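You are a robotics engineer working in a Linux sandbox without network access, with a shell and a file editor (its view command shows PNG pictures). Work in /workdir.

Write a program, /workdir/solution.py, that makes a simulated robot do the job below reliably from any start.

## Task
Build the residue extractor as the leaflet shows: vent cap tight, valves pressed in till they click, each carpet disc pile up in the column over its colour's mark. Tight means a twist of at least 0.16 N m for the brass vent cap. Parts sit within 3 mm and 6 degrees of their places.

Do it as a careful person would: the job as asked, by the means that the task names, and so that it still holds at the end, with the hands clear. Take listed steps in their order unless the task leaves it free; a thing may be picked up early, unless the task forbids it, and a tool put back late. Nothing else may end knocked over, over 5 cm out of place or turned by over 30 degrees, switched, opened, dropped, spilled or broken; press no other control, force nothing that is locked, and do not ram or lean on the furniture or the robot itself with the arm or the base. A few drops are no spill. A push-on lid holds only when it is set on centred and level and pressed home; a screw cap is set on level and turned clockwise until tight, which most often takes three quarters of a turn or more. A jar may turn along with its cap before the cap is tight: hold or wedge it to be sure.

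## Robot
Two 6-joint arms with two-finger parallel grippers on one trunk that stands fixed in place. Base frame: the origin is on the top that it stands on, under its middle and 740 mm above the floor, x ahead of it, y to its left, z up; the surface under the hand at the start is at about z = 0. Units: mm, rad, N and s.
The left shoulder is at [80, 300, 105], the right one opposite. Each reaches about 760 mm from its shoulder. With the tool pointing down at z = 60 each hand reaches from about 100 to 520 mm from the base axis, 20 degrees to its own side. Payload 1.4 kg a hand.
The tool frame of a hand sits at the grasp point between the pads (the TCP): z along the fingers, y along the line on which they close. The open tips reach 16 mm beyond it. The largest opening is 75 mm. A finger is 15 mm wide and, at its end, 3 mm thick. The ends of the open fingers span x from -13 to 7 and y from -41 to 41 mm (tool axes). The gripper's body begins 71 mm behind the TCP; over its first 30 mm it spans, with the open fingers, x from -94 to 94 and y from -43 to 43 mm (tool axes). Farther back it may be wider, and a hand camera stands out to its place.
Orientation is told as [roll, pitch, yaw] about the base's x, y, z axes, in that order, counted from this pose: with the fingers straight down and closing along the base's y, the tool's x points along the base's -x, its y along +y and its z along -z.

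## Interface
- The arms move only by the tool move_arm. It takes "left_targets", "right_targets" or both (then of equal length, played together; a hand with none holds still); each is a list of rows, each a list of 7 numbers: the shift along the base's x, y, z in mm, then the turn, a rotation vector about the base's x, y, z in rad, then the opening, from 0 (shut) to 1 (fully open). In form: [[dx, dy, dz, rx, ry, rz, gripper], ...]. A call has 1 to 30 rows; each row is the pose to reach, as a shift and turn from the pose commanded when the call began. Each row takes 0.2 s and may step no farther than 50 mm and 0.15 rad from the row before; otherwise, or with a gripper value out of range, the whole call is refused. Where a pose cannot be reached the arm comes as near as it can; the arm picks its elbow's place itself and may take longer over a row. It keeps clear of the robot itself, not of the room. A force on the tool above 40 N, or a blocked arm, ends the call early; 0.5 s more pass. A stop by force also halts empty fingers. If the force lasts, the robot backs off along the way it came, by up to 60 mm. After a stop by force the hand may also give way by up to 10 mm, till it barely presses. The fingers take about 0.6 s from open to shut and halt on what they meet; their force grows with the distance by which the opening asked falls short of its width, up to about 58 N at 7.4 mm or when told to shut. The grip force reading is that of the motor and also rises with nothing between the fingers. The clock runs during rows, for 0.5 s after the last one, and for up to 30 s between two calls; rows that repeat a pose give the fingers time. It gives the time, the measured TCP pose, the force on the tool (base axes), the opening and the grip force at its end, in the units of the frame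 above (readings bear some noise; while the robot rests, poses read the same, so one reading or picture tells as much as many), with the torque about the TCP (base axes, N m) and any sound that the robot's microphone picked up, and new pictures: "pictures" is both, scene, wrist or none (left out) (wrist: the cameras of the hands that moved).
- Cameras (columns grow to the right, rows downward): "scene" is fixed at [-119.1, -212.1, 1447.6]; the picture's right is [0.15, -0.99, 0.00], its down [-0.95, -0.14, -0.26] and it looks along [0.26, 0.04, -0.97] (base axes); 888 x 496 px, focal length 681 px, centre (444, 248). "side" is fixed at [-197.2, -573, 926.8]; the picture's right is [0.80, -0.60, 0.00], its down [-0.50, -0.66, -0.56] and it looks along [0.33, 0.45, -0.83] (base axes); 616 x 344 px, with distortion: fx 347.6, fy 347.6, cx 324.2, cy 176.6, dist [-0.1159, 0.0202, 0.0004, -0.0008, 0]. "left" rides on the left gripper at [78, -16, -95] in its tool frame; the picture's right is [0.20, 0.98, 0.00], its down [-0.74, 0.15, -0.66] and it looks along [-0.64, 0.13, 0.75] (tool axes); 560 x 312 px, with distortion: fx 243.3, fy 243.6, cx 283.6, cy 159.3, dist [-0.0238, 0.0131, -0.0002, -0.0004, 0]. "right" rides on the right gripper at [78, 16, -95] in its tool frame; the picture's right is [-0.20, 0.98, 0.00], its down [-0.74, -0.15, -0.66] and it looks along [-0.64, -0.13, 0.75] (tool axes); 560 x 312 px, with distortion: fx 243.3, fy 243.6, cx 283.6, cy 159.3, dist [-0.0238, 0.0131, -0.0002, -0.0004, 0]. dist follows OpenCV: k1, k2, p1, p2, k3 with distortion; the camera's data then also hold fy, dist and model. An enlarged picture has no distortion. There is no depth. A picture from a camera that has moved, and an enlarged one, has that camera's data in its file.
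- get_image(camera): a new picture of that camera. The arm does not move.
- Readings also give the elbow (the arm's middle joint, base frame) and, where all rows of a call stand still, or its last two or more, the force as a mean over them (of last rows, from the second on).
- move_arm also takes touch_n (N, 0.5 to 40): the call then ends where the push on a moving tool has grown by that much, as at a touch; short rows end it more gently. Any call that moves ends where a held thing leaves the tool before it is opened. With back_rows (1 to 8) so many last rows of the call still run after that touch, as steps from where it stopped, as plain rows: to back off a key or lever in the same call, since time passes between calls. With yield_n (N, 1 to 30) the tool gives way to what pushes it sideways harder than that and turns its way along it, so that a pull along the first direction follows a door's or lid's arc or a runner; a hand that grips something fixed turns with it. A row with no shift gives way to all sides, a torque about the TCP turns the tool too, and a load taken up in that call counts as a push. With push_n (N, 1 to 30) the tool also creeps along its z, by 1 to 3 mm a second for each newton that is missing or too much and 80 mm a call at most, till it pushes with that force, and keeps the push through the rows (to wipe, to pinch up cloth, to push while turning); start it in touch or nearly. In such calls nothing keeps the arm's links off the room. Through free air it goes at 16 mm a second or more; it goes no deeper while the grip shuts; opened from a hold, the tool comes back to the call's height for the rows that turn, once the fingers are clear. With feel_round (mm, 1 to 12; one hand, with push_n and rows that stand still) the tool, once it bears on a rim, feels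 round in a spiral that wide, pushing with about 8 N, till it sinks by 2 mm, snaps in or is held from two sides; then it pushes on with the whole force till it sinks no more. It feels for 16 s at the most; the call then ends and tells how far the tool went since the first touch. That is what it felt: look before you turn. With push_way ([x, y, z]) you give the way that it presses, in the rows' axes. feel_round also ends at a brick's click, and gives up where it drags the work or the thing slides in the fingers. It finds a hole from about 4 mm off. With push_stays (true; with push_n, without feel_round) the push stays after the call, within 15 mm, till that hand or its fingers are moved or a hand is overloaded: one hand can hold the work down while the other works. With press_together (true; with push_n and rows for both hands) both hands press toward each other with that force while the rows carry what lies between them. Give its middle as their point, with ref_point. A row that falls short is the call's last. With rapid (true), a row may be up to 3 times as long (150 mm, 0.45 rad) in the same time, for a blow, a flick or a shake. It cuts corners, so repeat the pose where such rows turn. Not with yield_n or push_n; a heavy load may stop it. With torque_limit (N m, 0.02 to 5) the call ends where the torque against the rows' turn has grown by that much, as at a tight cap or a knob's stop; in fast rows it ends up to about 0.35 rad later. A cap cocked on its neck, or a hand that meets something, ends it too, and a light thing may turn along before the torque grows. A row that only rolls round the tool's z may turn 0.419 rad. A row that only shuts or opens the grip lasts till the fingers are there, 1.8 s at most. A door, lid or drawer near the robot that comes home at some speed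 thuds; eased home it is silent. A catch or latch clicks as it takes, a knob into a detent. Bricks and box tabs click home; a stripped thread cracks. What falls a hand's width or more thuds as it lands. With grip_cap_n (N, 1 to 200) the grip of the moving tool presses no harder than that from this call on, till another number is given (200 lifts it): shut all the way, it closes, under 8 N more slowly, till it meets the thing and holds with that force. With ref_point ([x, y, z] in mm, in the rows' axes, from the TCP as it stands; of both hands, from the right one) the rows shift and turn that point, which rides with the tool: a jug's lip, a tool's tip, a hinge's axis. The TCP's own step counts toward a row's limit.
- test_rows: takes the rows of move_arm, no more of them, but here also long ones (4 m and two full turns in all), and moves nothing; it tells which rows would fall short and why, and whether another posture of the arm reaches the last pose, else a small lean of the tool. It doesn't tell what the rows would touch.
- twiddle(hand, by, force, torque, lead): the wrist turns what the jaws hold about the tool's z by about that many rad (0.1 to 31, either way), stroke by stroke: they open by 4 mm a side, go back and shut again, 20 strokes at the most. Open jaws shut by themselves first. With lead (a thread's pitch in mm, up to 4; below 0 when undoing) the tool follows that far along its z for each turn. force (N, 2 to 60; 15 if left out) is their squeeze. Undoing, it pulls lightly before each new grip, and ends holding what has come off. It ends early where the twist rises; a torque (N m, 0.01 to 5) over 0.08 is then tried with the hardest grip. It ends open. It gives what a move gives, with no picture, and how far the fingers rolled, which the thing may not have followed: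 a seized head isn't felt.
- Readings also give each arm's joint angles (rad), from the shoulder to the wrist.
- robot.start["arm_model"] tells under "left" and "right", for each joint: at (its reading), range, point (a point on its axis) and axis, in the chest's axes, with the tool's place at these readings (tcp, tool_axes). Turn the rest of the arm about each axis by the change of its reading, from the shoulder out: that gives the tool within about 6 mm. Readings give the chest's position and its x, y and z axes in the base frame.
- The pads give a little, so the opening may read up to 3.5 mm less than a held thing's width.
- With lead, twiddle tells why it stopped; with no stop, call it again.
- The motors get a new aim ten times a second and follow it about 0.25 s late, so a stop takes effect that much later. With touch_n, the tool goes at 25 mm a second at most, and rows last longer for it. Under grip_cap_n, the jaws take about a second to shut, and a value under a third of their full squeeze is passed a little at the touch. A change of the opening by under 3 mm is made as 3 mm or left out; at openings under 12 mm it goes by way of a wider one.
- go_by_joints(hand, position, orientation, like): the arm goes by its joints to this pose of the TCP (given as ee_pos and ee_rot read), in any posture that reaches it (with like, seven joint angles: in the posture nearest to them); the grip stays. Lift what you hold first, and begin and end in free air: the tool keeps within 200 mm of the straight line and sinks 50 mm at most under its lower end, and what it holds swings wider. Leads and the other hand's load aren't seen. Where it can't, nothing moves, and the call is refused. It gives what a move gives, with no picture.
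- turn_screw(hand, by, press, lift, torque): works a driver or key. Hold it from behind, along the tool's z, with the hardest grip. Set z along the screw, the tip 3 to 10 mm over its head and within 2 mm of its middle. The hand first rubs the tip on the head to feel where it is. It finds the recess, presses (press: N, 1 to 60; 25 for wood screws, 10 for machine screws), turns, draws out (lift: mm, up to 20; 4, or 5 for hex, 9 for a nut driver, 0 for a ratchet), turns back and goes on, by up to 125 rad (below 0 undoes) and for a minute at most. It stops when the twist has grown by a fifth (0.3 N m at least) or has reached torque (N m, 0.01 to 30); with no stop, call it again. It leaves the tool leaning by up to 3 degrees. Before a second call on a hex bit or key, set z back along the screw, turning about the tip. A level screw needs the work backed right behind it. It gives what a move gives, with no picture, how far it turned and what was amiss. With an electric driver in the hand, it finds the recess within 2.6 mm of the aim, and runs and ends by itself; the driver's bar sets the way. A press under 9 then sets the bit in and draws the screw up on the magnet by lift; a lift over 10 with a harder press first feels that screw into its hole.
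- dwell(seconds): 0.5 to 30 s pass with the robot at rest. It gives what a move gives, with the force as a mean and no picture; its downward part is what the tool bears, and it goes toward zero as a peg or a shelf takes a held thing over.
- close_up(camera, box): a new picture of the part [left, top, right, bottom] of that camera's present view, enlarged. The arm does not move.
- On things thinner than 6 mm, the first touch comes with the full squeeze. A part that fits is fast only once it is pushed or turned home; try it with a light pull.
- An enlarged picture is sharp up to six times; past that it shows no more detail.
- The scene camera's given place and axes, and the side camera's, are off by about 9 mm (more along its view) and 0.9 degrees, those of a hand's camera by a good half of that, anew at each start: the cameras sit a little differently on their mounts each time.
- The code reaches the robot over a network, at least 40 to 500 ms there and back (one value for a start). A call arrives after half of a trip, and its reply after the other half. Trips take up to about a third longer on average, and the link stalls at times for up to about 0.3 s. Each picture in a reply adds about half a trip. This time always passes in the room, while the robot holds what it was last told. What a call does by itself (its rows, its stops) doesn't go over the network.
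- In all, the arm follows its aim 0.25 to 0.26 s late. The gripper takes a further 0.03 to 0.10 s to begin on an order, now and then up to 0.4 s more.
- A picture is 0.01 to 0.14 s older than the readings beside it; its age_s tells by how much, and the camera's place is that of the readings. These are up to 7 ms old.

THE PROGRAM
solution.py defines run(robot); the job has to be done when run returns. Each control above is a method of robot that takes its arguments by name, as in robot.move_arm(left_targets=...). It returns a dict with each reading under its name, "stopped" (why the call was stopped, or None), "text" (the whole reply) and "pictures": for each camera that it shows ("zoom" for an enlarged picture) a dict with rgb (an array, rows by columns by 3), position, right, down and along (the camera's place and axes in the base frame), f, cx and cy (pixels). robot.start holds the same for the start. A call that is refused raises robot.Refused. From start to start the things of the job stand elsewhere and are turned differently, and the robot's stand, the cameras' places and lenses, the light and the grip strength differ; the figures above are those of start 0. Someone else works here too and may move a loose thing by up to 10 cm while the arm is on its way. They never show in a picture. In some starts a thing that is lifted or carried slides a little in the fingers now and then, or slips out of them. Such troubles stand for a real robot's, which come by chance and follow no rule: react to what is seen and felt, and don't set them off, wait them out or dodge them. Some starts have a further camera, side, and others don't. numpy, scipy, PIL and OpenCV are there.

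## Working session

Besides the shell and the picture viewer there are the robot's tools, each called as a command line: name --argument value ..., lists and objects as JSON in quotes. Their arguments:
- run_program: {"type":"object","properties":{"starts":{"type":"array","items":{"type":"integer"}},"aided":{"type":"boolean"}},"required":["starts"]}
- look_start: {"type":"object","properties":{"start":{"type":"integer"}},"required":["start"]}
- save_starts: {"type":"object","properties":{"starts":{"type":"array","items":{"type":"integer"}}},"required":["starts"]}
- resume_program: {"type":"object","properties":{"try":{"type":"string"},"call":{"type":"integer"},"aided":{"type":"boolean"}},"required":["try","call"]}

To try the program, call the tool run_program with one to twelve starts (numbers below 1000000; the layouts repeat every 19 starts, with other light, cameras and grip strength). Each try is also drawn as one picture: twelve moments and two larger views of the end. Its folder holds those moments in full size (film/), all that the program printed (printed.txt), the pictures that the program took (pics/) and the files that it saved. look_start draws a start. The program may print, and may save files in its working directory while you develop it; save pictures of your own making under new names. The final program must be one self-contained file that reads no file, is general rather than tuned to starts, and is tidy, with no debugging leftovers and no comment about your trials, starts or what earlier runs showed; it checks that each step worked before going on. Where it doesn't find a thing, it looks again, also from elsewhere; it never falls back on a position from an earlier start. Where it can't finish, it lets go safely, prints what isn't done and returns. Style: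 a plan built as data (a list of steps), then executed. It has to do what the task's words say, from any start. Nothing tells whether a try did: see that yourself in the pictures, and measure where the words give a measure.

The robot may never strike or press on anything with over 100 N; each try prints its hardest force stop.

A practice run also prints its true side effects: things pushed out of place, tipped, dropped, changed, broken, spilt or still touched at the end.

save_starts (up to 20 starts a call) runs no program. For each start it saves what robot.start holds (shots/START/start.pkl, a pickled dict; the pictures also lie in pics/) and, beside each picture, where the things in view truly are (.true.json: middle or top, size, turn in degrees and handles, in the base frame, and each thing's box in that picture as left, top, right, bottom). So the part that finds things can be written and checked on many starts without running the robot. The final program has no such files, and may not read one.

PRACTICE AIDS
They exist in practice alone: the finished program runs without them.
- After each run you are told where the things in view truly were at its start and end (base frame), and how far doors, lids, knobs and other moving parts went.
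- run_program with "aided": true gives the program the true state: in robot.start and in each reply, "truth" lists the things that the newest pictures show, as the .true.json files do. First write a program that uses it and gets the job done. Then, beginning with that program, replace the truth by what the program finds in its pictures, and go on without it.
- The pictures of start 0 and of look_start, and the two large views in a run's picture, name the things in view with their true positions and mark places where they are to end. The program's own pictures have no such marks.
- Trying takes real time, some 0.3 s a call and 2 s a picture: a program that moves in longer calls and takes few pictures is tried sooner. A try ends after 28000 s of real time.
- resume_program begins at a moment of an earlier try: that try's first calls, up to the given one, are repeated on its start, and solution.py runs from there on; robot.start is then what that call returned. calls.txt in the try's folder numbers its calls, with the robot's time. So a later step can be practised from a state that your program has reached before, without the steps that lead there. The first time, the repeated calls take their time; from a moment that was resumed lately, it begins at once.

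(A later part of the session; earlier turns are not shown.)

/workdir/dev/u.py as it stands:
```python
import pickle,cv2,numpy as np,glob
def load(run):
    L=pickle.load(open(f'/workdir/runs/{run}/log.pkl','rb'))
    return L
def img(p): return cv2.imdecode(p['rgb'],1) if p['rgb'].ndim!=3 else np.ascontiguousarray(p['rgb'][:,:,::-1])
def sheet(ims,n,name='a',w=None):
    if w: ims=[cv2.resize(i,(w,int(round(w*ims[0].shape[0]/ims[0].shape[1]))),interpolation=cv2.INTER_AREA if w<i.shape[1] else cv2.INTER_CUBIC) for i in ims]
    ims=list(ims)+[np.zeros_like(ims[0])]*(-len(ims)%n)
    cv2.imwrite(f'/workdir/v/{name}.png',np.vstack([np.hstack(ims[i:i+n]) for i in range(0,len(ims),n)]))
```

```bash
cd /workdir/dev; sed -n 590,720p ../runs/030_start269/out.txt | cut -c1-190
```

```text
[441 784s] ===== put vial 3 into the rack cpu 127.44
[445 784s]   PICK right vial@[114,-149,28] final lean 16 h 45 cost 0.02 0.31
[449 798s]   recheck right vial@[114,-149,28]
[450 798s]       fit right base m 0.56/0.58 n 233 sur 1 0.9px [-0.2  0.7  0.9  0.2 -0.  -0. ]
[450 798s]       fit right rack m 0.52/0.53 n 205 sur 1 0.8px [ 0.4 -0.5  0.5 -0.1 -0.  -0. ]
[450 798s]       fit right lid m 0.46/0.27 n 158 sur 2 0.8px [ 0.3 -0.4  1.  -0.  -0.2 -0.1]
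[450 798s]       fit right plate m 0.56/0.58 n 87 sur 0 0.5px [ 0.6  0.   0.5  0.1  0.  -0.1]
[450 798s]       NOFIT right foot m 0.47/0.71 n 16 sur 1 0.7px [ 0.2  0.3  0.9  0.   0.  -0. ]
[450 798s]   confirm right vial@[114,-149,28] 0.48
[451 798s]       fit right vial m 0.41/0.49 n 309 sur 16 3.7px [-0.6  0.9  2.1 -0.4  0.4 -0.1]
[451 798s]       fit right column m 0.57/0.60 n 119 sur 5 1.1px [-0.1  0.2  1.1 -0.   0.1  0. ]
[454 803s]       fit right vial m 0.44/0.50 n 313 sur 11 3.8px [-0.8 -0.3  1.7 -0.1 -0.1  0.1]
[457 807s]     steer [-0.3  0.4  1.5] [ 0.6 -0.2  0.1] -> [-0.2 -0.2  0. ] in 3
[458 809s]     pinch 21.30 of 22 F 16.30
[459 811s]   insert right <Seat> <Stance>
[463 826s]   face left <(8, 3)> <function> [[ 0.6  -0.06  1.96  1.06 -0.23 -0.93] [ 0.6  -0.06  1.72  1.29 -0.23 -0.93] [ 0.6  -0.05  2.02  0.99 -0.23 -0.93]] -> True
[464 826s]       fit right rack m 0.50/0.50 n 289 sur 3 1.1px [-0.8 -0.7  1.6 -0.   0.3 -0.1]
[464 826s]       fit right base m 0.52/0.54 n 495 sur 4 1.3px [ 0.1  1.4 -0.3  0.1 -0.   0.1]
[464 826s]       NOFIT right plate m 0.34/0.32 n 86 sur 0 0.5px [ 0.5 -0.1 -0.1 -0.   0.  -0.1]
[464 826s]       fit right foot m 0.73/0.78 n 36 sur 1 0.4px [-0.3  0.2  0.8  0.1  0.  -0. ]
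[464 826s]       fit right leaflet m 0.89/0.94 n 305 sur 10 1.3px [-0.7 -1.   2.7  0.2 -0.1 -0.5]
[465 826s]       fit left lid m 0.39/0.25 n 214 sur 2 0.5px [ 2.7  2.1  0.3 -0.1 -0.   0.4]
[465 826s]       NOFIT left rack m 0.25/0.28 n 316 sur 6 0.8px [ 1.1  1.1  1.  -0.5 -0.   0.3]
[465 826s]       NOFIT left base m 0.29/0.38 n 294 sur 8 0.8px [ 0.   1.4  1.1 -0.2  0.3  0.3]
[465 826s]       fit left plate m 0.55/0.58 n 118 sur 4 0.8px [-2.3 -0.1 -1.5 -0.2  0.3  0. ]
[465 826s]       fit left leaflet m 0.58/0.65 n 193 sur 9 0.5px [ 2.2  1.5 -0.7 -0.4  0.2  0.6]
[465 826s]   watchers [right left] [-0.76  0.27  0.59]
[467 826s]       fit right rack m 0.50/0.53 n 203 sur 2 1.6px [-0.3 -0.6 -0.1 -0.   0.2  0. ]
[467 826s]       fit right vial m 0.53/0.54 n 154 sur 2 2.2px [ 0.4  0.1  0.9  1.1 -0.9 -0. ]
[467 826s]       NOFIT left rack m 0.23/0.32 n 386 sur 20 2.3px [ 0.4  1.8  1.2 -1.   0.4  0.2]
[467 826s]       NOFIT left vial m 0.09/0.39 n 145 sur 7 2.6px [ 1.   2.1  0.4 -0.9 -0.   0. ]
[467 826s]     placing vial aside 2.92 lean 1.49 depth -62.70 seen [vial rack]
[471 836s]     steer [  1.2   0.9 -12.9] [ 0.2 -0.3  0. ] -> [-0.2 -0.  -0.6] in 3
[473 836s]       fit right rack m 0.56/0.47 n 199 sur 6 3.1px [-0.1 -1.5  1.5 -0.   0.4 -0.1]
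[473 836s]       fit right vial m 0.51/0.51 n 258 sur 0 3.7px [-0.  -0.2  0.   0.2  0.1  0. ]
[473 836s]       NOFIT left rack m 0.17/0.27 n 323 sur 13 4.4px [-0.1  1.7  0.1 -0.8  0.3  0.2]
[473 836s]       fit left vial m 0.36/0.39 n 241 sur 23 4.5px [ 2.1  0.7  0.7 -2.9 -0.   0.2]
[473 836s]     placing vial aside 0.95 lean 1.01 depth -2.72 seen [vial rack]
[474 840s]     dip 30.08 got 25.82 in 1
[476 840s]       fit right rack m 0.55/0.55 n 213 sur 1 3.0px [-0.5 -0.9  0.9 -0.1  0.2  0. ]
[476 840s]       fit right vial m 0.58/0.59 n 187 sur 2 3.5px [-0.2 -1.1  0.5  0.4  0.1 -0. ]
[476 840s]       NOFIT left rack m 0.15/0.25 n 400 sur 19 3.9px [-1.7  1.2 -0.8 -0.8  0.5 -0.1]
[476 840s]       fit left vial m 0.42/0.43 n 114 sur 3 4.0px [ 0.2  0.1  0.2 -1.5  0.1  0.1]
[476 840s]     placing vial aside 0.20 lean 1.99 depth 4.81 seen [vial rack]
[476 840s]   enter right [right left] <Seat> -> True
[481 847s]       fit right rack m 0.61/0.61 n 278 sur 1 3.1px [-0.2 -0.4  0.8  0.   0.   0. ]
[481 847s]       fit right vial m 0.74/0.74 n 204 sur 1 3.3px [-0.3 -0.3  0.6 -0.5  0.6 -0. ]
[481 847s]       NOFIT left rack m 0.15/0.27 n 438 sur 22 3.7px [-2.1  1.3 -0.7 -0.7  0.5  0. ]
[481 847s]       fit left vial m 0.33/0.36 n 210 sur 4 3.7px [-1.1  1.  -0.6 -0.6 -0.3 -0.1]
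[481 847s]     placing vial aside 0.38 lean 0.91 depth 22.20 seen [vial rack]
[481 847s]   verify <Seat> vial@[283,-138,47] [right left] -> True
[481 847s] ===== put vial 4 into the rack cpu 133.82
[481 847s]   PICK right vial@[438,-131,28] final lean 16 h 45 cost 0.00 0.32
[485 862s]   recheck right vial@[438,-131,28]
[486 862s]       fit right leaflet m 0.89/0.93 n 273 sur 5 1.2px [-0.9 -0.5  2.7 -0.1 -0.2 -0.3]
[486 862s]   confirm right vial@[438,-131,28] 0.48
[487 862s]       fit right vial m 0.48/0.48 n 308 sur 11 3.7px [-0.6 -0.5 -1.6  0.3 -0.3  0. ]
[487 862s]       fit right valve m 0.48/0.51 n 58 sur 1 1.1px [-0.2 -0.1 -0.3 -0.  -0.1  0. ]
[489 865s]       fit right vial m 0.54/0.40 n 312 sur 1 3.8px [ 0.4 -0.2  0.   0.   0.2  0.1]
[492 869s]     steer [ 0.1 -0.7 -2. ] [-0.   0.1 -0. ] -> [-0.3  0.5 -0.6] in 3
[493 872s]     pinch 21.10 of 22 F 16.00
[494 874s]   insert right <Seat> <Stance>
[499 889s]   face left <(8, 3)> <function> [[ 0.51 -0.16  2.06  1.    0.13  0.51] [ 0.51 -0.15  1.84  1.23  0.14  0.51] [ 0.51 -0.16  2.13  0.92  0.13  0.51]] -> True
[500 889s]       fit right lid m 0.60/0.40 n 256 sur 0 0.7px [ 0.6  0.5  0.4  0.  -0.1  0.1]
[500 889s]       NOFIT right rack m 0.38/0.39 n 304 sur 1 1.3px [-0.  -0.1 -0.4 -0.4 -0.1  0.1]
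[500 889s]       fit right base m 0.44/0.45 n 250 sur 2 1.3px [ 0.1  0.1 -0.7 -0.1  0.1  0.2]
[500 889s]       fit right strip m 0.62/0.63 n 152 sur 1 0.9px [ 0.2  0.4 -0.5  0.1  0.1  0.1]
[500 889s]       fit right leaflet m 0.77/0.86 n 171 sur 6 0.6px [ 1.3 -0.9  1.2  0.  -0.2 -0.1]
[501 889s]       group 5 m 0.41 n 380 sur 1 [-0.5  2.  -3.   0.4  0.2 -0.1]
[501 889s]       NOFIT left rack m 0.26/0.27 n 318 sur 1 0.9px [ 0.5  0.9 -1.1  0.   0.3  0.2]
[501 889s]       fit left lid m 0.54/0.42 n 300 sur 1 0.7px [-0.4  0.4 -1.9  0.1  0.2 -0.2]
[501 889s]       fit left base m 0.42/0.44 n 304 sur 2 0.8px [ 0.5  1.2 -0.4  0.1 -0.2 -0.1]
[501 889s]       fit left strip m 0.50/0.52 n 93 sur 0 0.5px [ 0.1  0.1 -0.4  0.1  0.1  0. ]
[501 889s]       NOFIT left foot m 0.28/0.33 n 26 sur 0 0.4px [ 0.  -0.1  0.2 -0.   0.   0. ]
[501 889s]   watchers [right left] [0.45 0.8  0.4 ]
[503 889s]       NOFIT right rack m 0.35/0.36 n 217 sur 2 1.8px [-0.3 -0.2 -0.5 -0.3 -0.1  0.2]
[503 889s]       fit right vial m 0.40/0.44 n 152 sur 2 2.2px [ 1.8 -0.1 -0.2 -0.2 -4.2  0. ]
[503 889s]       NOFIT left rack m 0.20/0.24 n 255 sur 4 2.2px [ 1.2  0.2  0.1 -0.4 -0.  -0.2]
[503 889s]       NOFIT left vial m 0.27/0.33 n 108 sur 3 1.9px [-0.3 -0.1 -0.3  0.2  1.9 -0. ]
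[503 889s]     placing vial aside 1.07 lean 3.09 depth -56.08 seen [vial]
[505 889s]       NOFIT right rack m 0.37/0.38 n 303 sur 1 1.3px [-0.4 -0.3 -0.6 -0.4 -0.1  0.1]
[505 889s]       fit right vial m 0.41/0.41 n 120 sur 0 1.6px [ 0.8  0.  -0.7  0.2  1.5 -0. ]
[505 889s]       NOFIT left rack m 0.17/0.20 n 305 sur 5 1.7px [3.2 1.4 0.6 0.3 0.3 0.9]
[505 889s]       fit left vial m 0.36/0.36 n 79 sur 3 1.5px [-0.3  0.1  0.6  0.3  2.9  0. ]
[505 889s]     placing vial aside 1.09 lean 0.60 depth -55.57 seen [vial]
[505 889s]   TROUBLE the rack was not seen under the vial
[505 889s] ===== put vial 4 into the rack cpu 137.90
[505 889s]   recover 0
[506 894s]   back_off left
[508 896s]   back_off right
[508 896s]   set_aside right
[515 906s]   set_down right <Stance>
[518 913s]       fit right lid m 0.66/0.66 n 367 sur 1 1.8px [-0.8 -0.1 -0.4 -0.1  0.1 -0.2]
[518 913s]       fit right leaflet m 0.84/0.91 n 239 sur 15 1.0px [-0.2 -1.1  3.3  0.1 -0.3 -0.3]
[519 913s]       fit right vial m 0.40/0.40 n 259 sur 1 3.8px [-0.5 -0.3  0.3  1.6 -3.4 -0. ]
[522 920s]   confirm right vial@[401,-120,28] 0.48
[523 920s]       fit right vial m 0.53/0.47 n 312 sur 2 3.8px [-3.  -0.7 -0.1  0.3 -0.8  0. ]
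[525 925s]   visit [ 283.76 -118.33   47.02] [[ -18.61 -129.28  129.2 ] [ -16.49 -127.29  123.24] [ -16.53 -130.23  181.35]]
[527 930s]   face right <(5, 3)> <function> -> True
[527 930s]   inspect right
[528 930s]       NOFIT right rack m 0.32/0.32 n 375 sur 1 1.0px [-0.9  0.6  0.  -0.1  0.1  0.2]
[528 930s]       fit right base m 0.49/0.51 n 353 sur 5 1.0px [-0.2  0.9 -0.5  0.  -0.1  0.5]
[528 930s]       fit right lid m 0.60/0.25 n 146 sur 1 0.7px [-0.   0.5 -0.3  0.   0.   0.1]
[528 930s]       fit right strip m 0.58/0.58 n 118 sur 1 0.9px [ 0.1  0.4 -0.5  0.1  0.1  0.2]
[529 930s]       fit right base m 0.52/0.53 n 367 sur 3 1.7px [-0.5 -0.1 -0.1 -0.   0.2  0.2]
[529 930s]       NOFIT right rack m 0.38/0.38 n 287 sur 1 1.6px [-0.4 -0.2 -0.  -0.3 -0.3  0.1]
[529 930s]     placing rack aside 1.21 lean 0.63 depth 72.14 seen [base]
[529 930s]   visit [ 283.74 -118.38   47.03] [[ -18.61 -129.28  129.2 ] [ -16.49 -127.29  123.24] [ -16.53 -130.23  181.35]]
[531 934s]   face right <(5, 3)> <function> -> True
[531 934s]   inspect right
[532 934s]       group 4 m 0.51 n 300 sur 0 [ 0.4 -0.5 -0.4  0.   0.1  0.1]
[532 934s]       NOFIT right rack m 0.35/0.35 n 370 sur 0 1.0px [-0.  -0.5  0.  -0.1  0.   0. ]
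[532 934s]       fit right base m 0.49/0.52 n 350 sur 2 1.0px [ 0.5 -0.3 -0.3 -0.1 -0.1  0.2]
[532 934s]       fit right lid m 0.58/0.26 n 146 sur 0 0.7px [-0.2 -0.4 -0.2 -0.   0.  -0.1]
[532 934s]       fit right strip m 0.57/0.58 n 117 sur 1 0.9px [-0.3  0.  -0.2  0.   0.1  0.1]
[533 934s]       fit right base m 0.48/0.50 n 367 sur 3 1.7px [-0.  -0.2 -0.   0.   0.1  0.2]
[533 934s]       NOFIT right rack m 0.37/0.37 n 309 sur 0 1.6px [-0.2 -0.3  0.1 -0.2 -0.3  0. ]
[533 934s]     placing rack aside 1.19 lean 0.63 depth 72.16 seen [base]
[533 934s]   forget rack@[284,-118,47]
[533 934s]   verify <Seat> rack@[284,-118,47] -> False
[533 934s]   forget vial@[285,-59,49]
[533 934s]   forget vial@[284,-99,48]
[533 934s]   forget vial@[283,-138,47]
[533 934s]   complete
[535 940s]   sweep scene
[536 940s]       fit scene base m 0.71/0.73 n 406 sur 1 0.5px [ 0.3 -0.2  0.4  0.  -0.   0.1]
[536 940s]       fit scene lid m 0.67/0.68 n 229 sur 1 0.5px [ 0.1 -0.2 -0.   0.   0.  -0. ]
[536 940s]       fit scene plate m 0.49/0.48 n 196 sur 0 0.4px [-0.  -0.1 -0.1 -0.  -0.   0.1]
[536 940s]       fit scene leaflet m 0.65/0.76 n 322 sur 5 0.5px [-0.6 -0.1 -0.9  0.   0.2 -0.2]
[536 940s]       NOFIT scene foot m 0.54/0.80 n 23 sur 1 0.4px [-0.5 -0.2  0.1 -0.   0.   0. ]
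[536 940s]       fit scene strip m 0.81/0.82 n 66 sur 0 0.5px [ 0.1 -0.1  0.2 -0.   0.  -0. ]
```

```bash
cd /workdir/src; cat p4_vision.py
```

```text
# ------------------------------------------------------- fitting to pictures

def camera_pose(picture):
    left, _, right = np.linalg.svd(np.c_[picture["right"], picture["down"], picture["along"]])
    return frame(picture["position"], left @ right)


class View:
    """An undistorted picture, and the node of the camera that took it."""

    def __init__(self, picture, camera):
        self.camera, self.focal = camera, float(picture["f"])
        self.centre = np.array([picture["cx"], picture["cy"]]) - 0.5
        image = np.ascontiguousarray(picture["rgb"][:, :, :3])
        self.size = np.array(image.shape[1::-1])
        if "dist" in picture:
            ideal = np.array([[self.focal, 0, self.centre[0]], [0, self.focal, self.centre[1]], [0, 0, 1]])
            real = ideal.copy()
            real[1, 1] = picture["fy"]
            maps = cv2.initUndistortRectifyMap(real, np.array(picture["dist"]), None, ideal,
                                               image.shape[1::-1], cv2.CV_32FC1)
            image = cv2.remap(image, *maps, cv2.INTER_CUBIC, borderMode=cv2.BORDER_REPLICATE)
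        self.image = image
        self.smooth = cv2.GaussianBlur(image.astype(np.float32), (0, 0), 0.8)
        self.levels = {}

    @property
    def eye(self):
        return self.camera.pose[:3, 3]

    @cached_property
    def flattened(self):
        """The view with its light and shade all but evened out, so that colours make the edges."""
        flat = copy(self)
        flat.smooth, flat.levels = self.smooth * (120 / (self.smooth.mean(2, keepdims=True) + 12)) ** 0.8, {}
        return flat

    def project(self, points):
        """Pixels and depths of points."""
        local = carry(inverse(self.camera.pose), points)
        return local[..., :2] / np.maximum(local[..., 2:], 5) * self.focal + self.centre, local[..., 2]

    def rays(self, pixels):
        flat = (np.asarray(pixels, float) - self.centre) / self.focal
        return np.concatenate([flat, np.ones_like(flat[..., :1])], -1) @ self.camera.pose[:3, :3].T

    def inside(self, pixels, border=3):
        return ((pixels > border) & (pixels < self.size - 1 - border)).all(-1)

    def scale(self, point):
        """Pixels per mm at a point."""
        return self.focal / max(60.0, float(self.project(point)[1]))

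    def level(self, shrink):
        """The picture shrunk by a whole factor: colours, edge directions, noise."""
        if shrink not in self.levels:
            small = self.smooth
            if shrink > 1:
                width, height = self.size // shrink
                small = cv2.resize(small[:height * shrink, :width * shrink], (width, height),
                                   interpolation=cv2.INTER_AREA)
                small = cv2.GaussianBlur(small, (0, 0), 0.6)
            gx, gy = (cv2.Sobel(small, -1, *order, scale=1 / 8) for order in ((1, 0), (0, 1)))
            xx, yy, xy = (cv2.transform(g, np.full((1, 3), 1 / 3)) for g in (gx * gx, gy * gy, gx * gy))
            noise = 0.6 + 1.6 * math.sqrt(np.percentile((xx + yy)[::4, ::4], 40))
            ways = np.dstack([xx - yy, 2 * xy]) / (xx + yy + noise ** 2)[..., None]
            self.levels[shrink] = small, cv2.GaussianBlur(ways, (0, 0), 0.8), noise
        return self.levels[shrink]

    def edge_peaks(self, pixels, normals, reach, shrink):
        """Offsets and weights of the edges met along each normal."""
        image, ways, noise = self.level(shrink)
        half = math.ceil(reach / shrink) + 2
        steps = np.arange(-half, half + 1)
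        places = ((pixels + 0.5) / shrink - 0.5)[:, None] + normals[:, None] * steps[:, None]
        along = normals[:, None, ::-1] * [-1.3, 1.3]
        profile = sum(sample(image, places + side * along) for side in (-1, 0, 1)) / 3
        slope = np.sqrt(((profile[:, 2:] - profile[:, :-2]) ** 2).mean(2)) / 2
        before, peak, after = slope[:, :-2], slope[:, 1:-1], slope[:, 2:]
        way = sample(ways, places[:, 2:-2])
        agreement = (way * doubled(normals)[:, None]).sum(2) / (norm(way, axis=2) + 1e-6)
        weights = ((peak >= before) & (peak > after)) * peak ** 2 / (peak ** 2 + noise ** 2)
        weights *= np.clip(2 * agreement - 1, 0, 1) * (0.8 + 0.12 * np.log1p(peak))
        fraction = np.clip(0.5 * (before - after) / (before - 2 * peak + after - 1e-6), -0.5, 0.5)
        return (steps[2:-2] + fraction) * shrink, weights


def sample(image, pixels):
    return cv2.remap(image, pixels.astype(np.float32), None, cv2.INTER_LINEAR,
                     borderMode=cv2.BORDER_REPLICATE)


def doubled(normals):
    """Directions with their angle doubled, so that opposite ones are equal."""
    x, y = normals[..., 0], normals[..., 1]
    return np.stack([x * x - y * y, 2 * x * y], -1).astype(np.float32)


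def shift_scores(ways, pixels, normals, reach):
    """How well the edges agree with the picture at each shift up to the reach."""
    side, corners = 2 * reach + 1, np.round(pixels).astype(int) - reach
    scores = np.zeros((side, side), np.float32)
    if len(pixels):
        low = corners.min(0)
        size = (corners.max(0) - low + side).tolist()
        window = cv2.warpAffine(ways, np.c_[np.eye(2), -low], size, flags=cv2.INTER_NEAREST)
        first, second = cv2.split(window)
        for (x, y), (a, b) in zip((corners - low).tolist(), (doubled(normals) / len(pixels)).tolist()):
            scores += a * first[y:y + side, x:x + side] + b * second[y:y + side, x:x + side]
    return scores


def peaks(scores, count, apart):
    """The highest local maxima of a map as (value, column, row)."""
    top = cv2.dilate(scores, np.ones((2 * apart + 1,) * 2, np.uint8))
    rows, columns = np.nonzero((scores >= top) & (scores > 0))
    order = np.argsort(-scores[rows, columns])[:count]
    return [(float(scores[rows[i], columns[i]]), columns[i], rows[i]) for i in order]


class Trace:
    """The edges of a shape that a view can see, as points with image normals."""

    def __init__(self, view, shape, pose, blockers, spacing=4.0, most=360, cropped=True):
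        self.view, self.pivot = view, carry(pose, shape.middle)
        step = spacing / view.scale(self.pivot)
        points, ways = shape.edges(carry(inverse(pose), view.eye), step)
        points, ways = carry(pose, points), ways @ pose[:3, :3].T
        pixels, depths = view.project(points)
        run = view.project(points + 0.1 * ways)[0] - pixels
        length = norm(run, axis=1)
        framed = view.inside(pixels) if cropped else True
        seen = np.flatnonzero(framed & (depths > 20) & (length * depths > 0.03 * view.focal))
        seen = seen[::1 + len(seen) // (2 * most)]
        seen = seen[~shape.solids.moved(pose).grown(-0.3).hide(points[seen], view.eye)]
        bare = len(seen)
        seen = seen[~blockers.hide(points[seen], view.eye)]
        self.open_share = len(seen) / max(bare, 1)
        self.points, self.pixels = points[seen], pixels[seen]
        self.normals = run[seen, ::-1] * [1, -1] / length[seen, None]

    def __len__(self):
        return len(self.points)

    def offset(self, move):
        """How far, in mm and on average, a move of the shape shifts its edges in the picture."""
        shifts = self.view.project(carry(move, self.points))[0] - self.pixels
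        return np.abs((shifts * self.normals).sum(1)).mean() / self.view.scale(self.pivot)

    def motion(self):
        """Pixel motion of each point with a twist about the pivot (n x 2 x 6)."""
        camera = self.view.camera.pose
        local = carry(inverse(camera), self.points)
        slant = local[:, :2, None] / local[:, 2:, None]
        shift = (camera[:3, :2].T - slant * camera[:3, 2]) * self.view.focal / local[:, 2:, None]
        return np.concatenate([shift, np.cross((self.points - self.pivot)[:, None], shift)], 2)


@dataclass
class Fit:
    """A fitted pose, the information behind it, the mm to a pixel (grain), the spread of its edges,
    and the share of them that were found: of all (support), and in the least found direction (weakest)."""
    pose: np.ndarray
    support: float = 0.0
    count: int = 0
    twist: np.ndarray = None
    information: np.ndarray = None
    pull: np.ndarray = None
    surprise: float = 0.0
    weakest: float = 0.0
    grain: float = 1.0
    spread: float = 1.0

    @property
    def merit(self):
        return (2 * self.support + self.weakest) / 3 - 0.004 * self.surprise


def rough_twists(trace, prior, count, coarse):
    """Likely starts for a fit, and their blur: a search within the prior."""
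    motion = trace.motion()
    centroid = motion.mean(0)
    spread = centroid @ prior @ centroid.T + np.eye(2) * 1e-3
    extent = float(norm(trace.pixels.std(0)))
    reach = 3.2 * math.sqrt(np.linalg.eigvalsh(spread)[1])
    shrink = max(coarse, min(4, round(min(extent / 22, reach / 6))))
    gain = prior @ centroid.T @ np.linalg.inv(spread)
    values, vectors = np.linalg.eigh(prior - gain @ centroid @ prior)
    rest = vectors * np.sqrt(np.maximum(values, 0))
    _, sizes, modes = np.linalg.svd(np.einsum("ni,nij->nj", trace.normals, motion) @ rest, False)
    grids = []
    for size, most in zip(sizes / math.sqrt(len(trace)), (4, 1)):
        steps = min(most, int(2.2 * size / (1.8 * shrink) + 0.4))
        grids.append(np.arange(-steps, steps + 1) * 2.2 / (steps + 0.5))
    reach = int(np.clip(reach / shrink + 1, 2, 70))
    shifts = np.moveaxis(np.mgrid[-reach:reach + 1, -reach:reach + 1][::-1], 0, -1) * shrink
    cost = np.einsum("...i,ij,...j", shifts, np.linalg.inv(spread + np.eye(2) * shrink ** 2), shifts)
    some, found = slice(None, None, 1 + len(trace) // 110), []
    for mix in itertools.product(*grids):
        twist = rest @ (modes[:2].T @ mix)
        pixels = (trace.pixels[some] + motion[some] @ twist + 0.5) / shrink - 0.5
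        scores = shift_scores(trace.view.level(shrink)[1], pixels, trace.normals[some], reach)
        scores *= np.exp(-0.012 * (cost + np.dot(mix, mix))).astype(np.float32)
        found += [(value, shifts[y, x], twist + gain @ shifts[y, x]) for value, x, y in peaks(scores, count, 2)]
    chosen = []
    for value, shift, twist in sorted(found, key=lambda item: -item[0]):
        if all(norm(shift - other) > 2.5 * shrink and value > 0.7 * best for best, other, _ in chosen):
            chosen.append((value, shift, twist))
    return [twist for _, _, twist in chosen[:count]] or [np.zeros(6)], 2.4 * shrink


def refine(view, shape, start, prior, blockers, twist, blur, coarse):
    """Draws the model's edges onto those of the picture, coarse to fine."""
    pivot, stiffness = carry(start, shape.middle), np.linalg.inv(prior)
    finest = max(0.9 * coarse, 0.22 * view.scale(pivot))
    blur = max(blur, 1.5 * finest)
    for width in [*np.geomspace(blur, finest, 1 + math.ceil(math.log(blur / finest) / 0.45)), finest]:
        trace = Trace(view, shape, nudged(start, twist, pivot), blockers)
        if len(trace) < 12:
            return Fit(start)
        slopes = np.einsum("ni,nij->nj", trace.normals, trace.motion())
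        offsets, weights = view.edge_peaks(trace.pixels, trace.normals, 2.5 * width, max(coarse, int(width / 2.2)))
        change = np.zeros(6)
        for _ in range(3):
            at = slopes @ change
            match = weights * np.exp(-0.5 * ((offsets - at[:, None]) / width) ** 2)
            target = (match ** 3 * offsets).sum(1) / ((match ** 3).sum(1) + 1e-12)
            trust = np.minimum(match.max(1), 1)
            weighted = slopes.T * trust / (1.5 * width) ** 2
            information, pull = weighted @ slopes, weighted @ (target - at)
            step = np.linalg.solve(information + stiffness, pull - stiffness @ (twist + change))
            change, pull = change + step, pull - information @ step
        twist = twist + change
    shares = eigh(trace.normals.T * trust @ trace.normals, trace.normals.T @ trace.normals + np.eye(2))[0]
    grain = 1 / view.scale(pivot)
    return Fit(nudged(start, twist, pivot), float(trust.mean()), len(trace), twist, information, pull,
               float(twist @ stiffness @ twist), float(shares[0]), grain, norm(trace.pixels.std(0)) * grain)


def fit_shape(view, shape, start, prior, blockers, tries=3):
    """The best fit of a shape near a starting pose with the given covariance."""
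    view = view.flattened if shape.roughness else view
    trace = Trace(view, shape, start, blockers)
    if len(trace) < 12:
        return Fit(start)
    prior = prior + np.diag([1e-3] * 3 + [1e-7] * 3)
    coarse = max(1, round(shape.roughness * view.scale(trace.pivot)))
    twists, blur = rough_twists(trace, prior, tries, coarse)
    return max((refine(view, shape, start, prior, blockers, twist, blur, coarse) for twist in twists),
               key=lambda fit: fit.merit)


# ------------------------------------------------------------ Kalman filter

class Filter:
    """The joint covariance of the errors of all nodes."""

    def __init__(self):
        self.covariance, self.nodes = np.zeros((0, 0)), []

    def enrol(self, node, count):
        size = len(self.covariance)
        self.covariance = np.pad(self.covariance, (0, count))
        self.nodes.append(node)
        return slice(size, size + count)

    def fade(self, slot, sigmas, keep=0.0):
        """Keeps a share of what is known of some errors and renews the rest."""
        keep = np.broadcast_to(keep, len(sigmas))
        self.covariance[slot] *= keep[:, None]
        self.covariance[:, slot] *= keep
        self.covariance[slot, slot] += np.diag(np.square(sigmas) * (1 - keep ** 2))

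    def loosen(self, slot, sigmas):
        self.covariance[slot, slot] += np.diag(np.square(sigmas))

    def relation(self, node, camera, pivot):
        """How a node moves against a camera with the errors, and that covariance."""
        slopes = node.twists(pivot) - camera.twists(pivot)
        return slopes, slopes @ self.covariance @ slopes.T

    def absorb(self, node, camera, shape, fit, slack=1.0):
        """Takes in a fit that began at the node's present pose; with slack it counts for less."""
        start, eye = node.pose, camera.pose
        pivot = carry(start, shape.middle)
        slopes, prior = self.relation(node, camera, pivot)
        sight = pivot - eye[:3, 3]
        blur = math.hypot(0.11, 0.6 * fit.grain) * slack
        floor = np.diag([blur ** 2] * 3 + [(1.2 * blur / fit.spread) ** 2] * 3)
        floor[:3, :3] += np.outer(sight, sight) * ((0.5 * blur / fit.spread) ** 2 + 0.005 ** 2)
        soften = np.linalg.inv(np.eye(6) + fit.information @ floor)
        information = soften @ fit.information
        gain = self.covariance @ slopes.T @ np.linalg.inv(np.eye(6) + information @ prior)
        errors = gain @ soften @ (fit.information @ fit.twist + fit.pull)
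        self.correct(errors)
        reached = twist_between(start, eye @ inverse(camera.pose) @ node.pose, pivot)
        self.correct(gain @ information @ (slopes @ errors - reached))
        self.covariance -= gain @ information @ slopes @ self.covariance
        self.covariance = (self.covariance + self.covariance.T) / 2

    def correct(self, errors):
        for node in self.nodes:
            node.correct(errors[node.slot])


class Node:
    """An uncertain pose, given relative to a parent node or to the base frame."""

    def __init__(self, estimator, pose, sigmas, parent=None, middle=(0, 0, 0)):
        self.estimator, self.middle = estimator, middle
        self.slot = estimator.enrol(self, 6)
        self.put(pose, sigmas, parent)

    def put(self, pose, sigmas, parent=None):
        """Starts afresh from a pose; the sigmas are along the parent's axes."""
        self.parent, self.sigmas = parent, sigmas
        self.local = inverse(parent.pose) @ pose if parent else pose
        self.estimator.fade(self.slot, sigmas)

    @property
    def pose(self):
        return self.parent.pose @ self.local if self.parent else self.local

    @property
    def centre(self):
        return carry(self.pose, self.middle)

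    def twists(self, point):
        if self.parent:
            slopes, axes = self.parent.twists(point), self.parent.pose[:3, :3]
        else:
            slopes, axes = np.zeros((6, len(self.estimator.covariance))), np.eye(3)
        slopes[:, self.slot] = np.block([[axes, cross_matrix(self.centre - point) @ axes],
                                         [np.zeros((3, 3)), axes]])
        return slopes

    def correct(self, twist):
        self.local = nudged(self.local, twist, carry(self.local, self.middle))


class Wrist:
    """The tool of an arm: its joint readings plus a model of their errors.

    The error of a joint is a sum of five terms: an offset, two that vary with
    the angle, the backlash, and a remainder that is forgotten as the arm moves.
    """

    USUAL = np.array([0.0, 0.4, 1.5, 1.0, 0.0, 0.0])
    SIGMAS = np.radians(np.outer([1.4, 1.3, 0.7, 0.05, 0.16], np.ones(6))).ravel()
    BACKLASH = math.radians(0.12)

    def __init__(self, estimator, side, joints):
        self.estimator, self.side, self.joints = estimator, side, joints
        self.play, self.weights = np.zeros(6), np.outer([0, 0, 0, -0.6 * self.BACKLASH, 0], np.ones(6))
        self.slot = estimator.enrol(self, 30)
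        estimator.fade(self.slot, self.SIGMAS)
        self.correct(np.zeros(30))

    def terms(self, joints):
        away = joints - self.USUAL
        return np.stack(np.broadcast_arrays(1.0, np.sin(away), 1 - np.cos(away), self.play, 1.0), axis=-2)

    def error_at(self, joints):
        return (self.weights * self.terms(joints)).sum(-2)

    def reading_for(self, angles):
        return angles - self.error_at(angles - self.error_at(angles))

    def read(self, joints):
        moved = joints - self.joints
        moved[np.abs(moved) < 0.0004] = 0
        keep = np.ones((5, 6))
        keep[4] = np.exp(-np.sqrt(np.abs(moved) / 0.15 + np.abs(moved).sum() / 3))
        self.estimator.fade(self.slot, self.SIGMAS, keep.ravel())
        self.joints, self.play = joints, np.clip(self.play + moved / self.BACKLASH / 2, -1, 1)
        self.correct((self.weights * (keep - 1)).ravel())

    def loosen(self):
        self.estimator.loosen(self.slot, self.SIGMAS * np.repeat([0, 0, 0, 0, 1.5], 6))

    def twists(self, point):
        slopes = np.zeros((6, len(self.estimator.covariance)))
        twists = joint_twists(self.side, self.angles, point)
        slopes[:, self.slot] = np.tile(twists, 5) * self.terms(self.joints).ravel()
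        return slopes

    def correct(self, errors):
        self.weights = self.weights + errors.reshape(5, 6)
        self.angles = self.joints + self.error_at(self.joints)
        self.pose = tool_pose(self.side, self.angles)
```

```bash
cd /workdir/dev; cat t114.py; cat sh.py; ls ../runs/030_start269/ ../runs/030_start269/snap 2>/dev/null | head -20; cat ../src/p3_parts.py
```

```text
from d1 import *
import sys
ims=[]
for a in sys.argv[1:]:
    if 'start' in a: run=a; continue
    c,v=snap(run,int(a))
    it=[(t.shape,t.pose,(0,0,255)) for t in c.things if norm(t.centre-v.eye)<700]
    im=draw(v,it,640/v.size[0]*1.25)
    for s in SIDES.values():
        for r,z in ((38,2),(38,50),(50,60),(50,145)):
            P=np.array([arm_root(s)*[1,1,0]+[r*np.cos(a),r*np.sin(a),z] for a in np.arange(0,6.28,.1)]); px,d=v.project(P)
            for p,dd in zip(px,d):
                if dd>30 and np.abs(p).max()<3000: cv2.circle(im,tuple(((p+.5)*800/v.size[0]).astype(int)),1,(0,255,0),-1)
    ims.append(label(im,f'{run} {a}'))
sheet(ims,2)
import sys,glob,cv2,os
from u import sheet
ims=[]
for a in sys.argv[2:]:
    if 'start' in a: run=glob.glob('/workdir/runs/'+a+'*')[0]; continue
    n=int(a)
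    while n>0 and not os.path.exists(f'{run}/dbg/{n:04d}.jpg'): n-=1
    im=cv2.resize(cv2.imread(f'{run}/dbg/{n:04d}.jpg'),(640,357)); cv2.putText(im,str(n),(590,350),0,.5,(0,0,255),1); ims.append(im)
sheet(ims,int(sys.argv[1]))
../runs/030_start269/:
calls.txt
cp
dbg
film
film.png
log.pkl
out.txt
pics
printed.txt
snap
solution.py

../runs/030_start269/snap:
0007.pkl
0008.pkl
0009.pkl
0010.pkl
0011.pkl
0012.pkl
# ------------------------------------------------------------------- parts
# A part's frame lies in the middle of its underside, z up as it is installed.

STATIONS, PITCH = (-60, -20, 20, 60), 40
SLAB, DECK = 7.9, 16.2
TANK_RIM = 88.0
STUB = (140.0, 0.0, 92.7)
RACK_FLOOR, RACK_RIM = 3.7, 25.7
LID_LIP, LID_PLATE, LID_RIDGE, PORT_TOP = 7.9, 13.9, 28.2, 41.0
VALVE_SPIGOT, VALVE_TOP = 11.0, 34.0
CUP_FLOOR, CUP_RIM = 58.1, 67.0

TINTS = {"blue": (0.58, 0.66, 1), "yellow": (1, 0.81, 0.38), "red": (1, 0.48, 0.46), "green": (0.75, 1, 0.71),
         "teal": (0.4, 0.98, 1), "tan": (1, 0.86, 0.65), "orange": (1, 0.46, 0.2), "grey": (1, 1, 1)}
PILES = ("blue", "yellow", "red", "green")
NEUTRAL = ("white", "grey", "dark")


def base_shape():
    shape = Shape().block((-104, 165), (-67.5, 43.3), (0, DECK))
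    shape.block((96.2, 158), (-19.4, 19.4), (DECK, 50.5)).box((105, 150), (-38, -19), (DECK, 57.3))
    shape.frame_of_box((-96, 96), (-37, 37), (DECK, TANK_RIM))
    shape.rectangle((-90, 90), (-31, 31), TANK_RIM)
    for sign in (-1, 1):
        shape.box((-96, 96), (31 * sign, 37 * sign), (DECK, TANK_RIM), opaque=False)
        shape.box((90 * sign, 96 * sign), (-37, 37), (DECK, TANK_RIM), opaque=False)
    for x in STATIONS:
        shape.rectangle((x - 13.1, x + 13.1), (-62.1, -43.9), DECK)
        shape.flat_patch(tuple(TINTS) + NEUTRAL, (x - 9, x + 9), (-59, -48), DECK)
    shape.flat_patch(("dark", "grey"), (85, 160), (-64, -46), DECK)
    return shape.turned((6.6, 50.5), (6.6, 81.3), (3.8, 81.3), (3.8, STUB[2]), at=STUB[:2])


def rack_shape():
    shape = Shape().block((-88.9, 88.9), (-29.8, 29.8), (0, RACK_FLOOR))
    shape.block((-2.8, 2.8), (-13.4, 13.4), (RACK_FLOOR, 62))
    for x in STATIONS:
        shape.turned((14.7, RACK_FLOOR), (14.7, RACK_RIM), at=(x, 0))
        shape.rings((14.7, RACK_FLOOR), (14.3, RACK_RIM), (11.4, RACK_RIM), at=(x, 0))
    return shape.flat_patch(("orange", "red"), (-82, 82), (-24, 24), RACK_FLOOR)


def lid_shape():
    shape = Shape().block((-95.9, 95.9), (-36.9, 36.9), (LID_LIP, LID_PLATE))
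    shape.block((-83.4, 83.4), (-13.8, 13.8), (LID_PLATE, LID_RIDGE))
    shape.box((-89, 89), (-30, 30), (0, LID_LIP)).rectangle((-89, 89), (-30, 30), 0)
    for x in STATIONS:
        shape.turned((7.8, LID_RIDGE), (7.8, PORT_TOP), at=(x, 0))
        shape.rings((7.8, LID_RIDGE), (7.7, PORT_TOP - 0.3), (5.3, PORT_TOP), at=(x, 0))
    return shape.flat_patch(("white",), (-90, 90), (-31, 31), LID_PLATE)


def valve_shape():
    shape = Shape().turned((3.9, 1.5), (3.9, VALVE_SPIGOT), (9.4, VALVE_SPIGOT), (9.5, VALVE_TOP))
    shape.round_patch(("teal",), (9.5, 15), (9.5, 22), (9.5, 29))
    shape.round_patch(("teal",), (7, VALVE_TOP), facing=1).round_patch(("teal",), (7, VALVE_SPIGOT), facing=-1)
    return shape.rings((2.6, 0), (9.4, VALVE_SPIGOT), (9.6, 19), (9.5, VALVE_TOP), (4.9, VALVE_TOP))


def column_shape():
    shape = Shape().turned((3.4, 1), (3.4, 13), (9.5, 19), (9.5, 47.4), (14.4, 54.6), (14.4, CUP_RIM))
    shape.round_patch(("tan",), (9.5, 26), (9.5, 33)).round_patch(NEUTRAL, (14.4, 59), (14.4, 63))
    shape.round_patch(("white", "grey"), (12.8, CUP_RIM), facing=1)
    return shape.rings((3, 0), (9.5, 21.3), (9.5, 37.5), (14.4, CUP_FLOOR), (14.4, CUP_RIM), (11.2, CUP_RIM))


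def vial_shape():
    shape = Shape().turned((11, 0), (11, 36.4), opaque=False).turned((11, 36.4), (11, 47.5))
    shape.turned((11, 47.5), (11, 56), opaque=False)
    shape.round_patch(NEUTRAL, (11, 12), (11, 24), (11, 42)).round_patch(NEUTRAL, (4, 56), (8, 56), facing=1)
    return shape.rings((11, 0), (11, 36.4), (11, 47.5), (11, 56))


def disc_shape():
    shape = Shape(0.65).turned((10.5, 0), (10.5, 3), (9.7, 3), (9.7, 12)).box((-6, 6), (-6, 6), (12, 13), opaque=False)
    shape.round_patch(PILES, (3, 12), (6.5, 12), facing=1)
    shape.round_patch(PILES + ("tan", "dark"), (9.7, 6), (9.7, 9.5))
    shape.round_patch(("tan",), (3, 0), (7, 0), facing=-1)
    return shape.rings((9.7, 3)).rim(10.5, 0, -1).rim(10.5, 3, 1).rim(9.4, 12, 1)


def cap_shape():
    shape = Shape().turned((13.7, 0), (13.6, 16.6))
    brass = ("yellow", "tan", "orange")
    shape.round_patch(brass, (6, 16.6), (11, 16.6), facing=1).round_patch(brass, (13.7, 4), (13.7, 10))
    shape.round_patch(brass, (9, 0), (12, 0), facing=-1)
    return shape.rings((13.7, 0), (13.7, 12.9), (13.5, 16.6), (10.5, 0), (5, 0))


def plate_shape():
    shape = Shape().block((-102.6, 102.6), (-50.2, 50.2), (0, SLAB))
    for at in itertools.product((-81, -27, 27, 81), (-28.2, 28.2)):
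        shape.turned((8.8, SLAB), (8.8, 20.9), at=at).rings((8.8, 20.9), (4.4, 20.9), at=at)
    return shape.flat_patch(("dark",), (-95, 95), (-12, 12), SLAB)


def strip_shape():
    shape = Shape().block((-102.6, 102.6), (-22.4, 22.4), (0, SLAB))
    for x in (-81, -27, 27, 81):
        shape.turned((7.9, SLAB), (7.9, 16.5), at=(x, 0)).rings((7.9, 16.5), at=(x, 0))
    return shape.flat_patch(("dark", "grey"), (-96, 96), (-17, 17), SLAB)


def leaflet_shape():
    """A board that leans back from its lower edge, with all that may be behind it."""
    board, shape = turn(1, -np.pi / 3), Shape()
    for corners in ([(300, 214), (0, 214), (0, -214), (300, -214)], [(96, 203), (96, -203)], [(7, 0), (272, 0)],
                    [(184, 203), (184, -203)], [(11, -17), (11, -184), (80, -184), (80, -17), (11, -17)]):
        shape.line(*carry(board, [(v, u, 0) for v, u in corners]))
    shape.flat_patch(("white", "grey", "tan"), (15, 85), (150, 195), 0, board)
    shape.flat_patch(("dark",), (14, 34), (-178, -150), 0, board)
    return shape.bulk([(x, y, z) for x, z in ((1, 0), (153, 264), (165, 264), (165, 0)) for y in (-215, 215)])


def foot_shape():
    shape = Shape().box((-35, 35), (-100, 100), (0, 2)).line((35, -92, 1), (35, 92, 1))
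    for sign in (-1, 1):
        shape.line((-28, 100 * sign, 1), (27, 100 * sign, 1))
    for at in itertools.product((-20, 20), (-90, -50, 50, 90)):
        shape.rings((2.8, 2), at=at)
    return shape


SHAPES = {"base": base_shape(), "rack": rack_shape(), "lid": lid_shape(), "valve": valve_shape(),
          "column": column_shape(), "vial": vial_shape(), "disc": disc_shape(), "cap": cap_shape(),
          "plate": plate_shape(), "strip": strip_shape(), "leaflet": leaflet_shape(),
          "foot": foot_shape()}
```

```bash
cd /workdir/dev; python sh.py 2 030_start269 502 503 529 533 466 467; cat d1.py | head -80
```

```text
import pickle,cv2,numpy as np,glob,time,json,os,traceback,functools
import S
from S import *
from u import sheet
cv2.setNumThreads(1)
np.set_printoptions(suppress=True,linewidth=200,precision=2)
TAP=None
def fmt(x):
    if isinstance(x,(float,np.floating)): return f'{x:.2f}'
    if isinstance(x,S.Thing): return f'{x.kind}@{x.centre.round().astype(int).tolist()}'.replace(' ','')
    if isinstance(x,S.Hand): return x.name
    if isinstance(x,np.ndarray): return str(x.round(2)) if x.size<=7 else (f'T{x[:3,3].round(1)}z{x[:3,2].round(2)}' if x.shape==(4,4) else f'<{x.shape}>')
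    if isinstance(x,(list,tuple)): return '['+' '.join(map(fmt,x[:8]))+']'
    if isinstance(x,(str,int,bool,type(None),np.bool_,np.integer)): return str(x)
    return '<'+type(x).__name__+'>'
def say(*a):
    s=' '.join(map(fmt,a))
    if TAP: print(f'[{TAP.n} {TAP.t:.0f}s]',s,file=TAP.out)
    else: print(s)
S.say=say
def draw(v,items,scale=1,im=None):
    if im is None: im=cv2.resize(np.ascontiguousarray(v.image[:,:,::-1]),None,fx=scale,fy=scale,interpolation=cv2.INTER_CUBIC)
    for it in items:
        sh,T=it[:2]; col=it[2] if len(it)>2 else (0,0,255); bl=it[3] if len(it)>3 else NOTHING
        for p in Trace(v,sh,T,bl,4/scale**.5,2000).pixels: cv2.circle(im,tuple(np.round(((p+.5)*scale-.5)*16).astype(int)),7,col,-1,cv2.LINE_AA,4)
    return im
def label(im,s,y=16,col=(0,255,255)):
    cv2.putText(im,s,(4,y),0,.5,(0,0,0),3); cv2.putText(im,s,(4,y),0,.5,col,1); return im
def truthpose(t):
    n=t['name'].split()[-1]; c=np.array(t['centre']); R=turn(2,np.radians(t['yaw']))
    if n=='valve' or t['tilt']: R=R@turn(1,np.radians(t['tilt']))
    return n,frame(c)@R@frame([0,0,-t['size'][2]/2])
def truth_of(layout): return json.load(open(f'/workdir/shots/{layout%19}/pics/000_scene.true.json'))['things']
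class Tap:
    def __init__(s,robot):
        global TAP; TAP=s; s.r=robot; s.start=robot.start; s.Refused=robot.Refused; s.n=0; s.k=0; s.t=0; s.log=[]; s.truth=robot.start.get('truth')
        for d in ('dbg','snap'): os.makedirs(d,exist_ok=True)
        s.out=open('out.txt','w',buffering=1); s.t0=time.time()
    def __getattr__(s,m):
        def f(**k):
            r=getattr(s.r,m)(**k); s.n+=1; s.t=r.get('time_s',s.t); s.last=r; s.log.append((m,k,{a:b for a,b in r.items() if a!='pictures'}))
            if r.get('truth'): s.truth=r['truth']
            ex=[l for l in r['text'].split('\n') if not l.startswith(('left','right','time_s','chest','head pan','stops so far'))] if m not in('close_up','get_image','test_rows') else []
            if r['stopped'] or ex: say('  !',m,r['stopped'],ex)
            return r
        return f
    def dump(s): say('cpu',time.process_time(),'wall',time.time()-s.t0); pickle.dump(s.log,open('log.pkl','wb'))
S.View.__getstate__=lambda s:{k:v for k,v in s.__dict__.items() if k not in('image','smooth','levels','dbg','flattened')}
S.Cell.__getstate__=lambda s:{k:v for k,v in s.__dict__.items() if k!='robot'}
_pic=S.Cell.picture
def picture(self,name,box=None):
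    v=_pic(self,name,box)
    if TAP:
        if not hasattr(TAP,'keep'): cv2.imwrite(f'dbg/{TAP.n:04d}.jpg',v.image[:,:,::-1])
        TAP.k+=1; pickle.dump((self,name,TAP.k),open(f'snap/{TAP.n:04d}.pkl','wb')); v.n=TAP.n; v.name=name
    return v
S.Cell.picture=picture
def rundir(run): return glob.glob(f'/workdir/runs/{run}*')[0]
def snap(run,n):
    d=rundir(run); c,name,k=pickle.load(open(f'{d}/snap/{n:04d}.pkl','rb')); f=sorted((f for f in glob.glob(f'{d}/pics/*.png') if '/000_' not in f),key=lambda f:int(f.split('/')[-1].split('_')[0]))[k-1]
    p=json.load(open(f[:-3]+'json')); p['rgb']=cv2.imread(f)[:,:,::-1]; v=View(p,c.lenses[name].camera); v.name=name; return c,v
def overlay(view,shape,pose,blockers,text,good):
    if not TAP or not hasattr(view,'n'): return
    if not hasattr(view,'dbg'): view.dbg=None; view.lab=0
    view.dbg=draw(view,[(shape,pose,(0,0,255) if good else (255,0,0),blockers)],728/view.size[0],view.dbg); view.lab+=1
    label(view.dbg,f'{view.n} {text}',16*view.lab); cv2.imwrite(f'dbg/{view.n:04d}.jpg',view.dbg)
_fit=S.Cell.fit; _obs=S.Cell.observe; FITS=[]; STAT=[]
def fit(self,view,thing,*a,**k):
    f=_fit(self,view,thing,*a,**k); FITS.append(f); return f
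def observe(self,view,thing,*a,**k):
    FITS.clear(); bl=self.blockers(view,[thing]); cam=view.camera.pose; r=_obs(self,view,thing,*a,**k); n=FITS[0]; w=FITS[-1]; f=w if r and r==w.merit and r!=n.merit else n
    STAT.append((thing.kind,r,f is not n,n.surprise,view.focal,getattr(view,'name','')))
    if f.count:
        overlay(view,thing.shape,view.camera.pose@inverse(cam)@f.pose,bl,f'{thing.kind} {f.merit:.2f} s{f.surprise:.0f}',r>0)
        say('      fit' if r else '      NOFIT',getattr(view,'name',''),thing.kind,f'm {n.merit:.2f}/{w.merit:.2f}{" WIDE" if f is not n else ""} n {f.count} sur {f.surprise:.0f} {1/f.grain:.1f}px',(f.twist*[1,1,1,57.3,57.3,57.3]).round(1))
    return r
S.Cell.fit=fit; S.Cell.observe=observe
def traced(cls,*names,indent='  ',result=False):
    for name in names:
        def wrap(fn,name=name):
```

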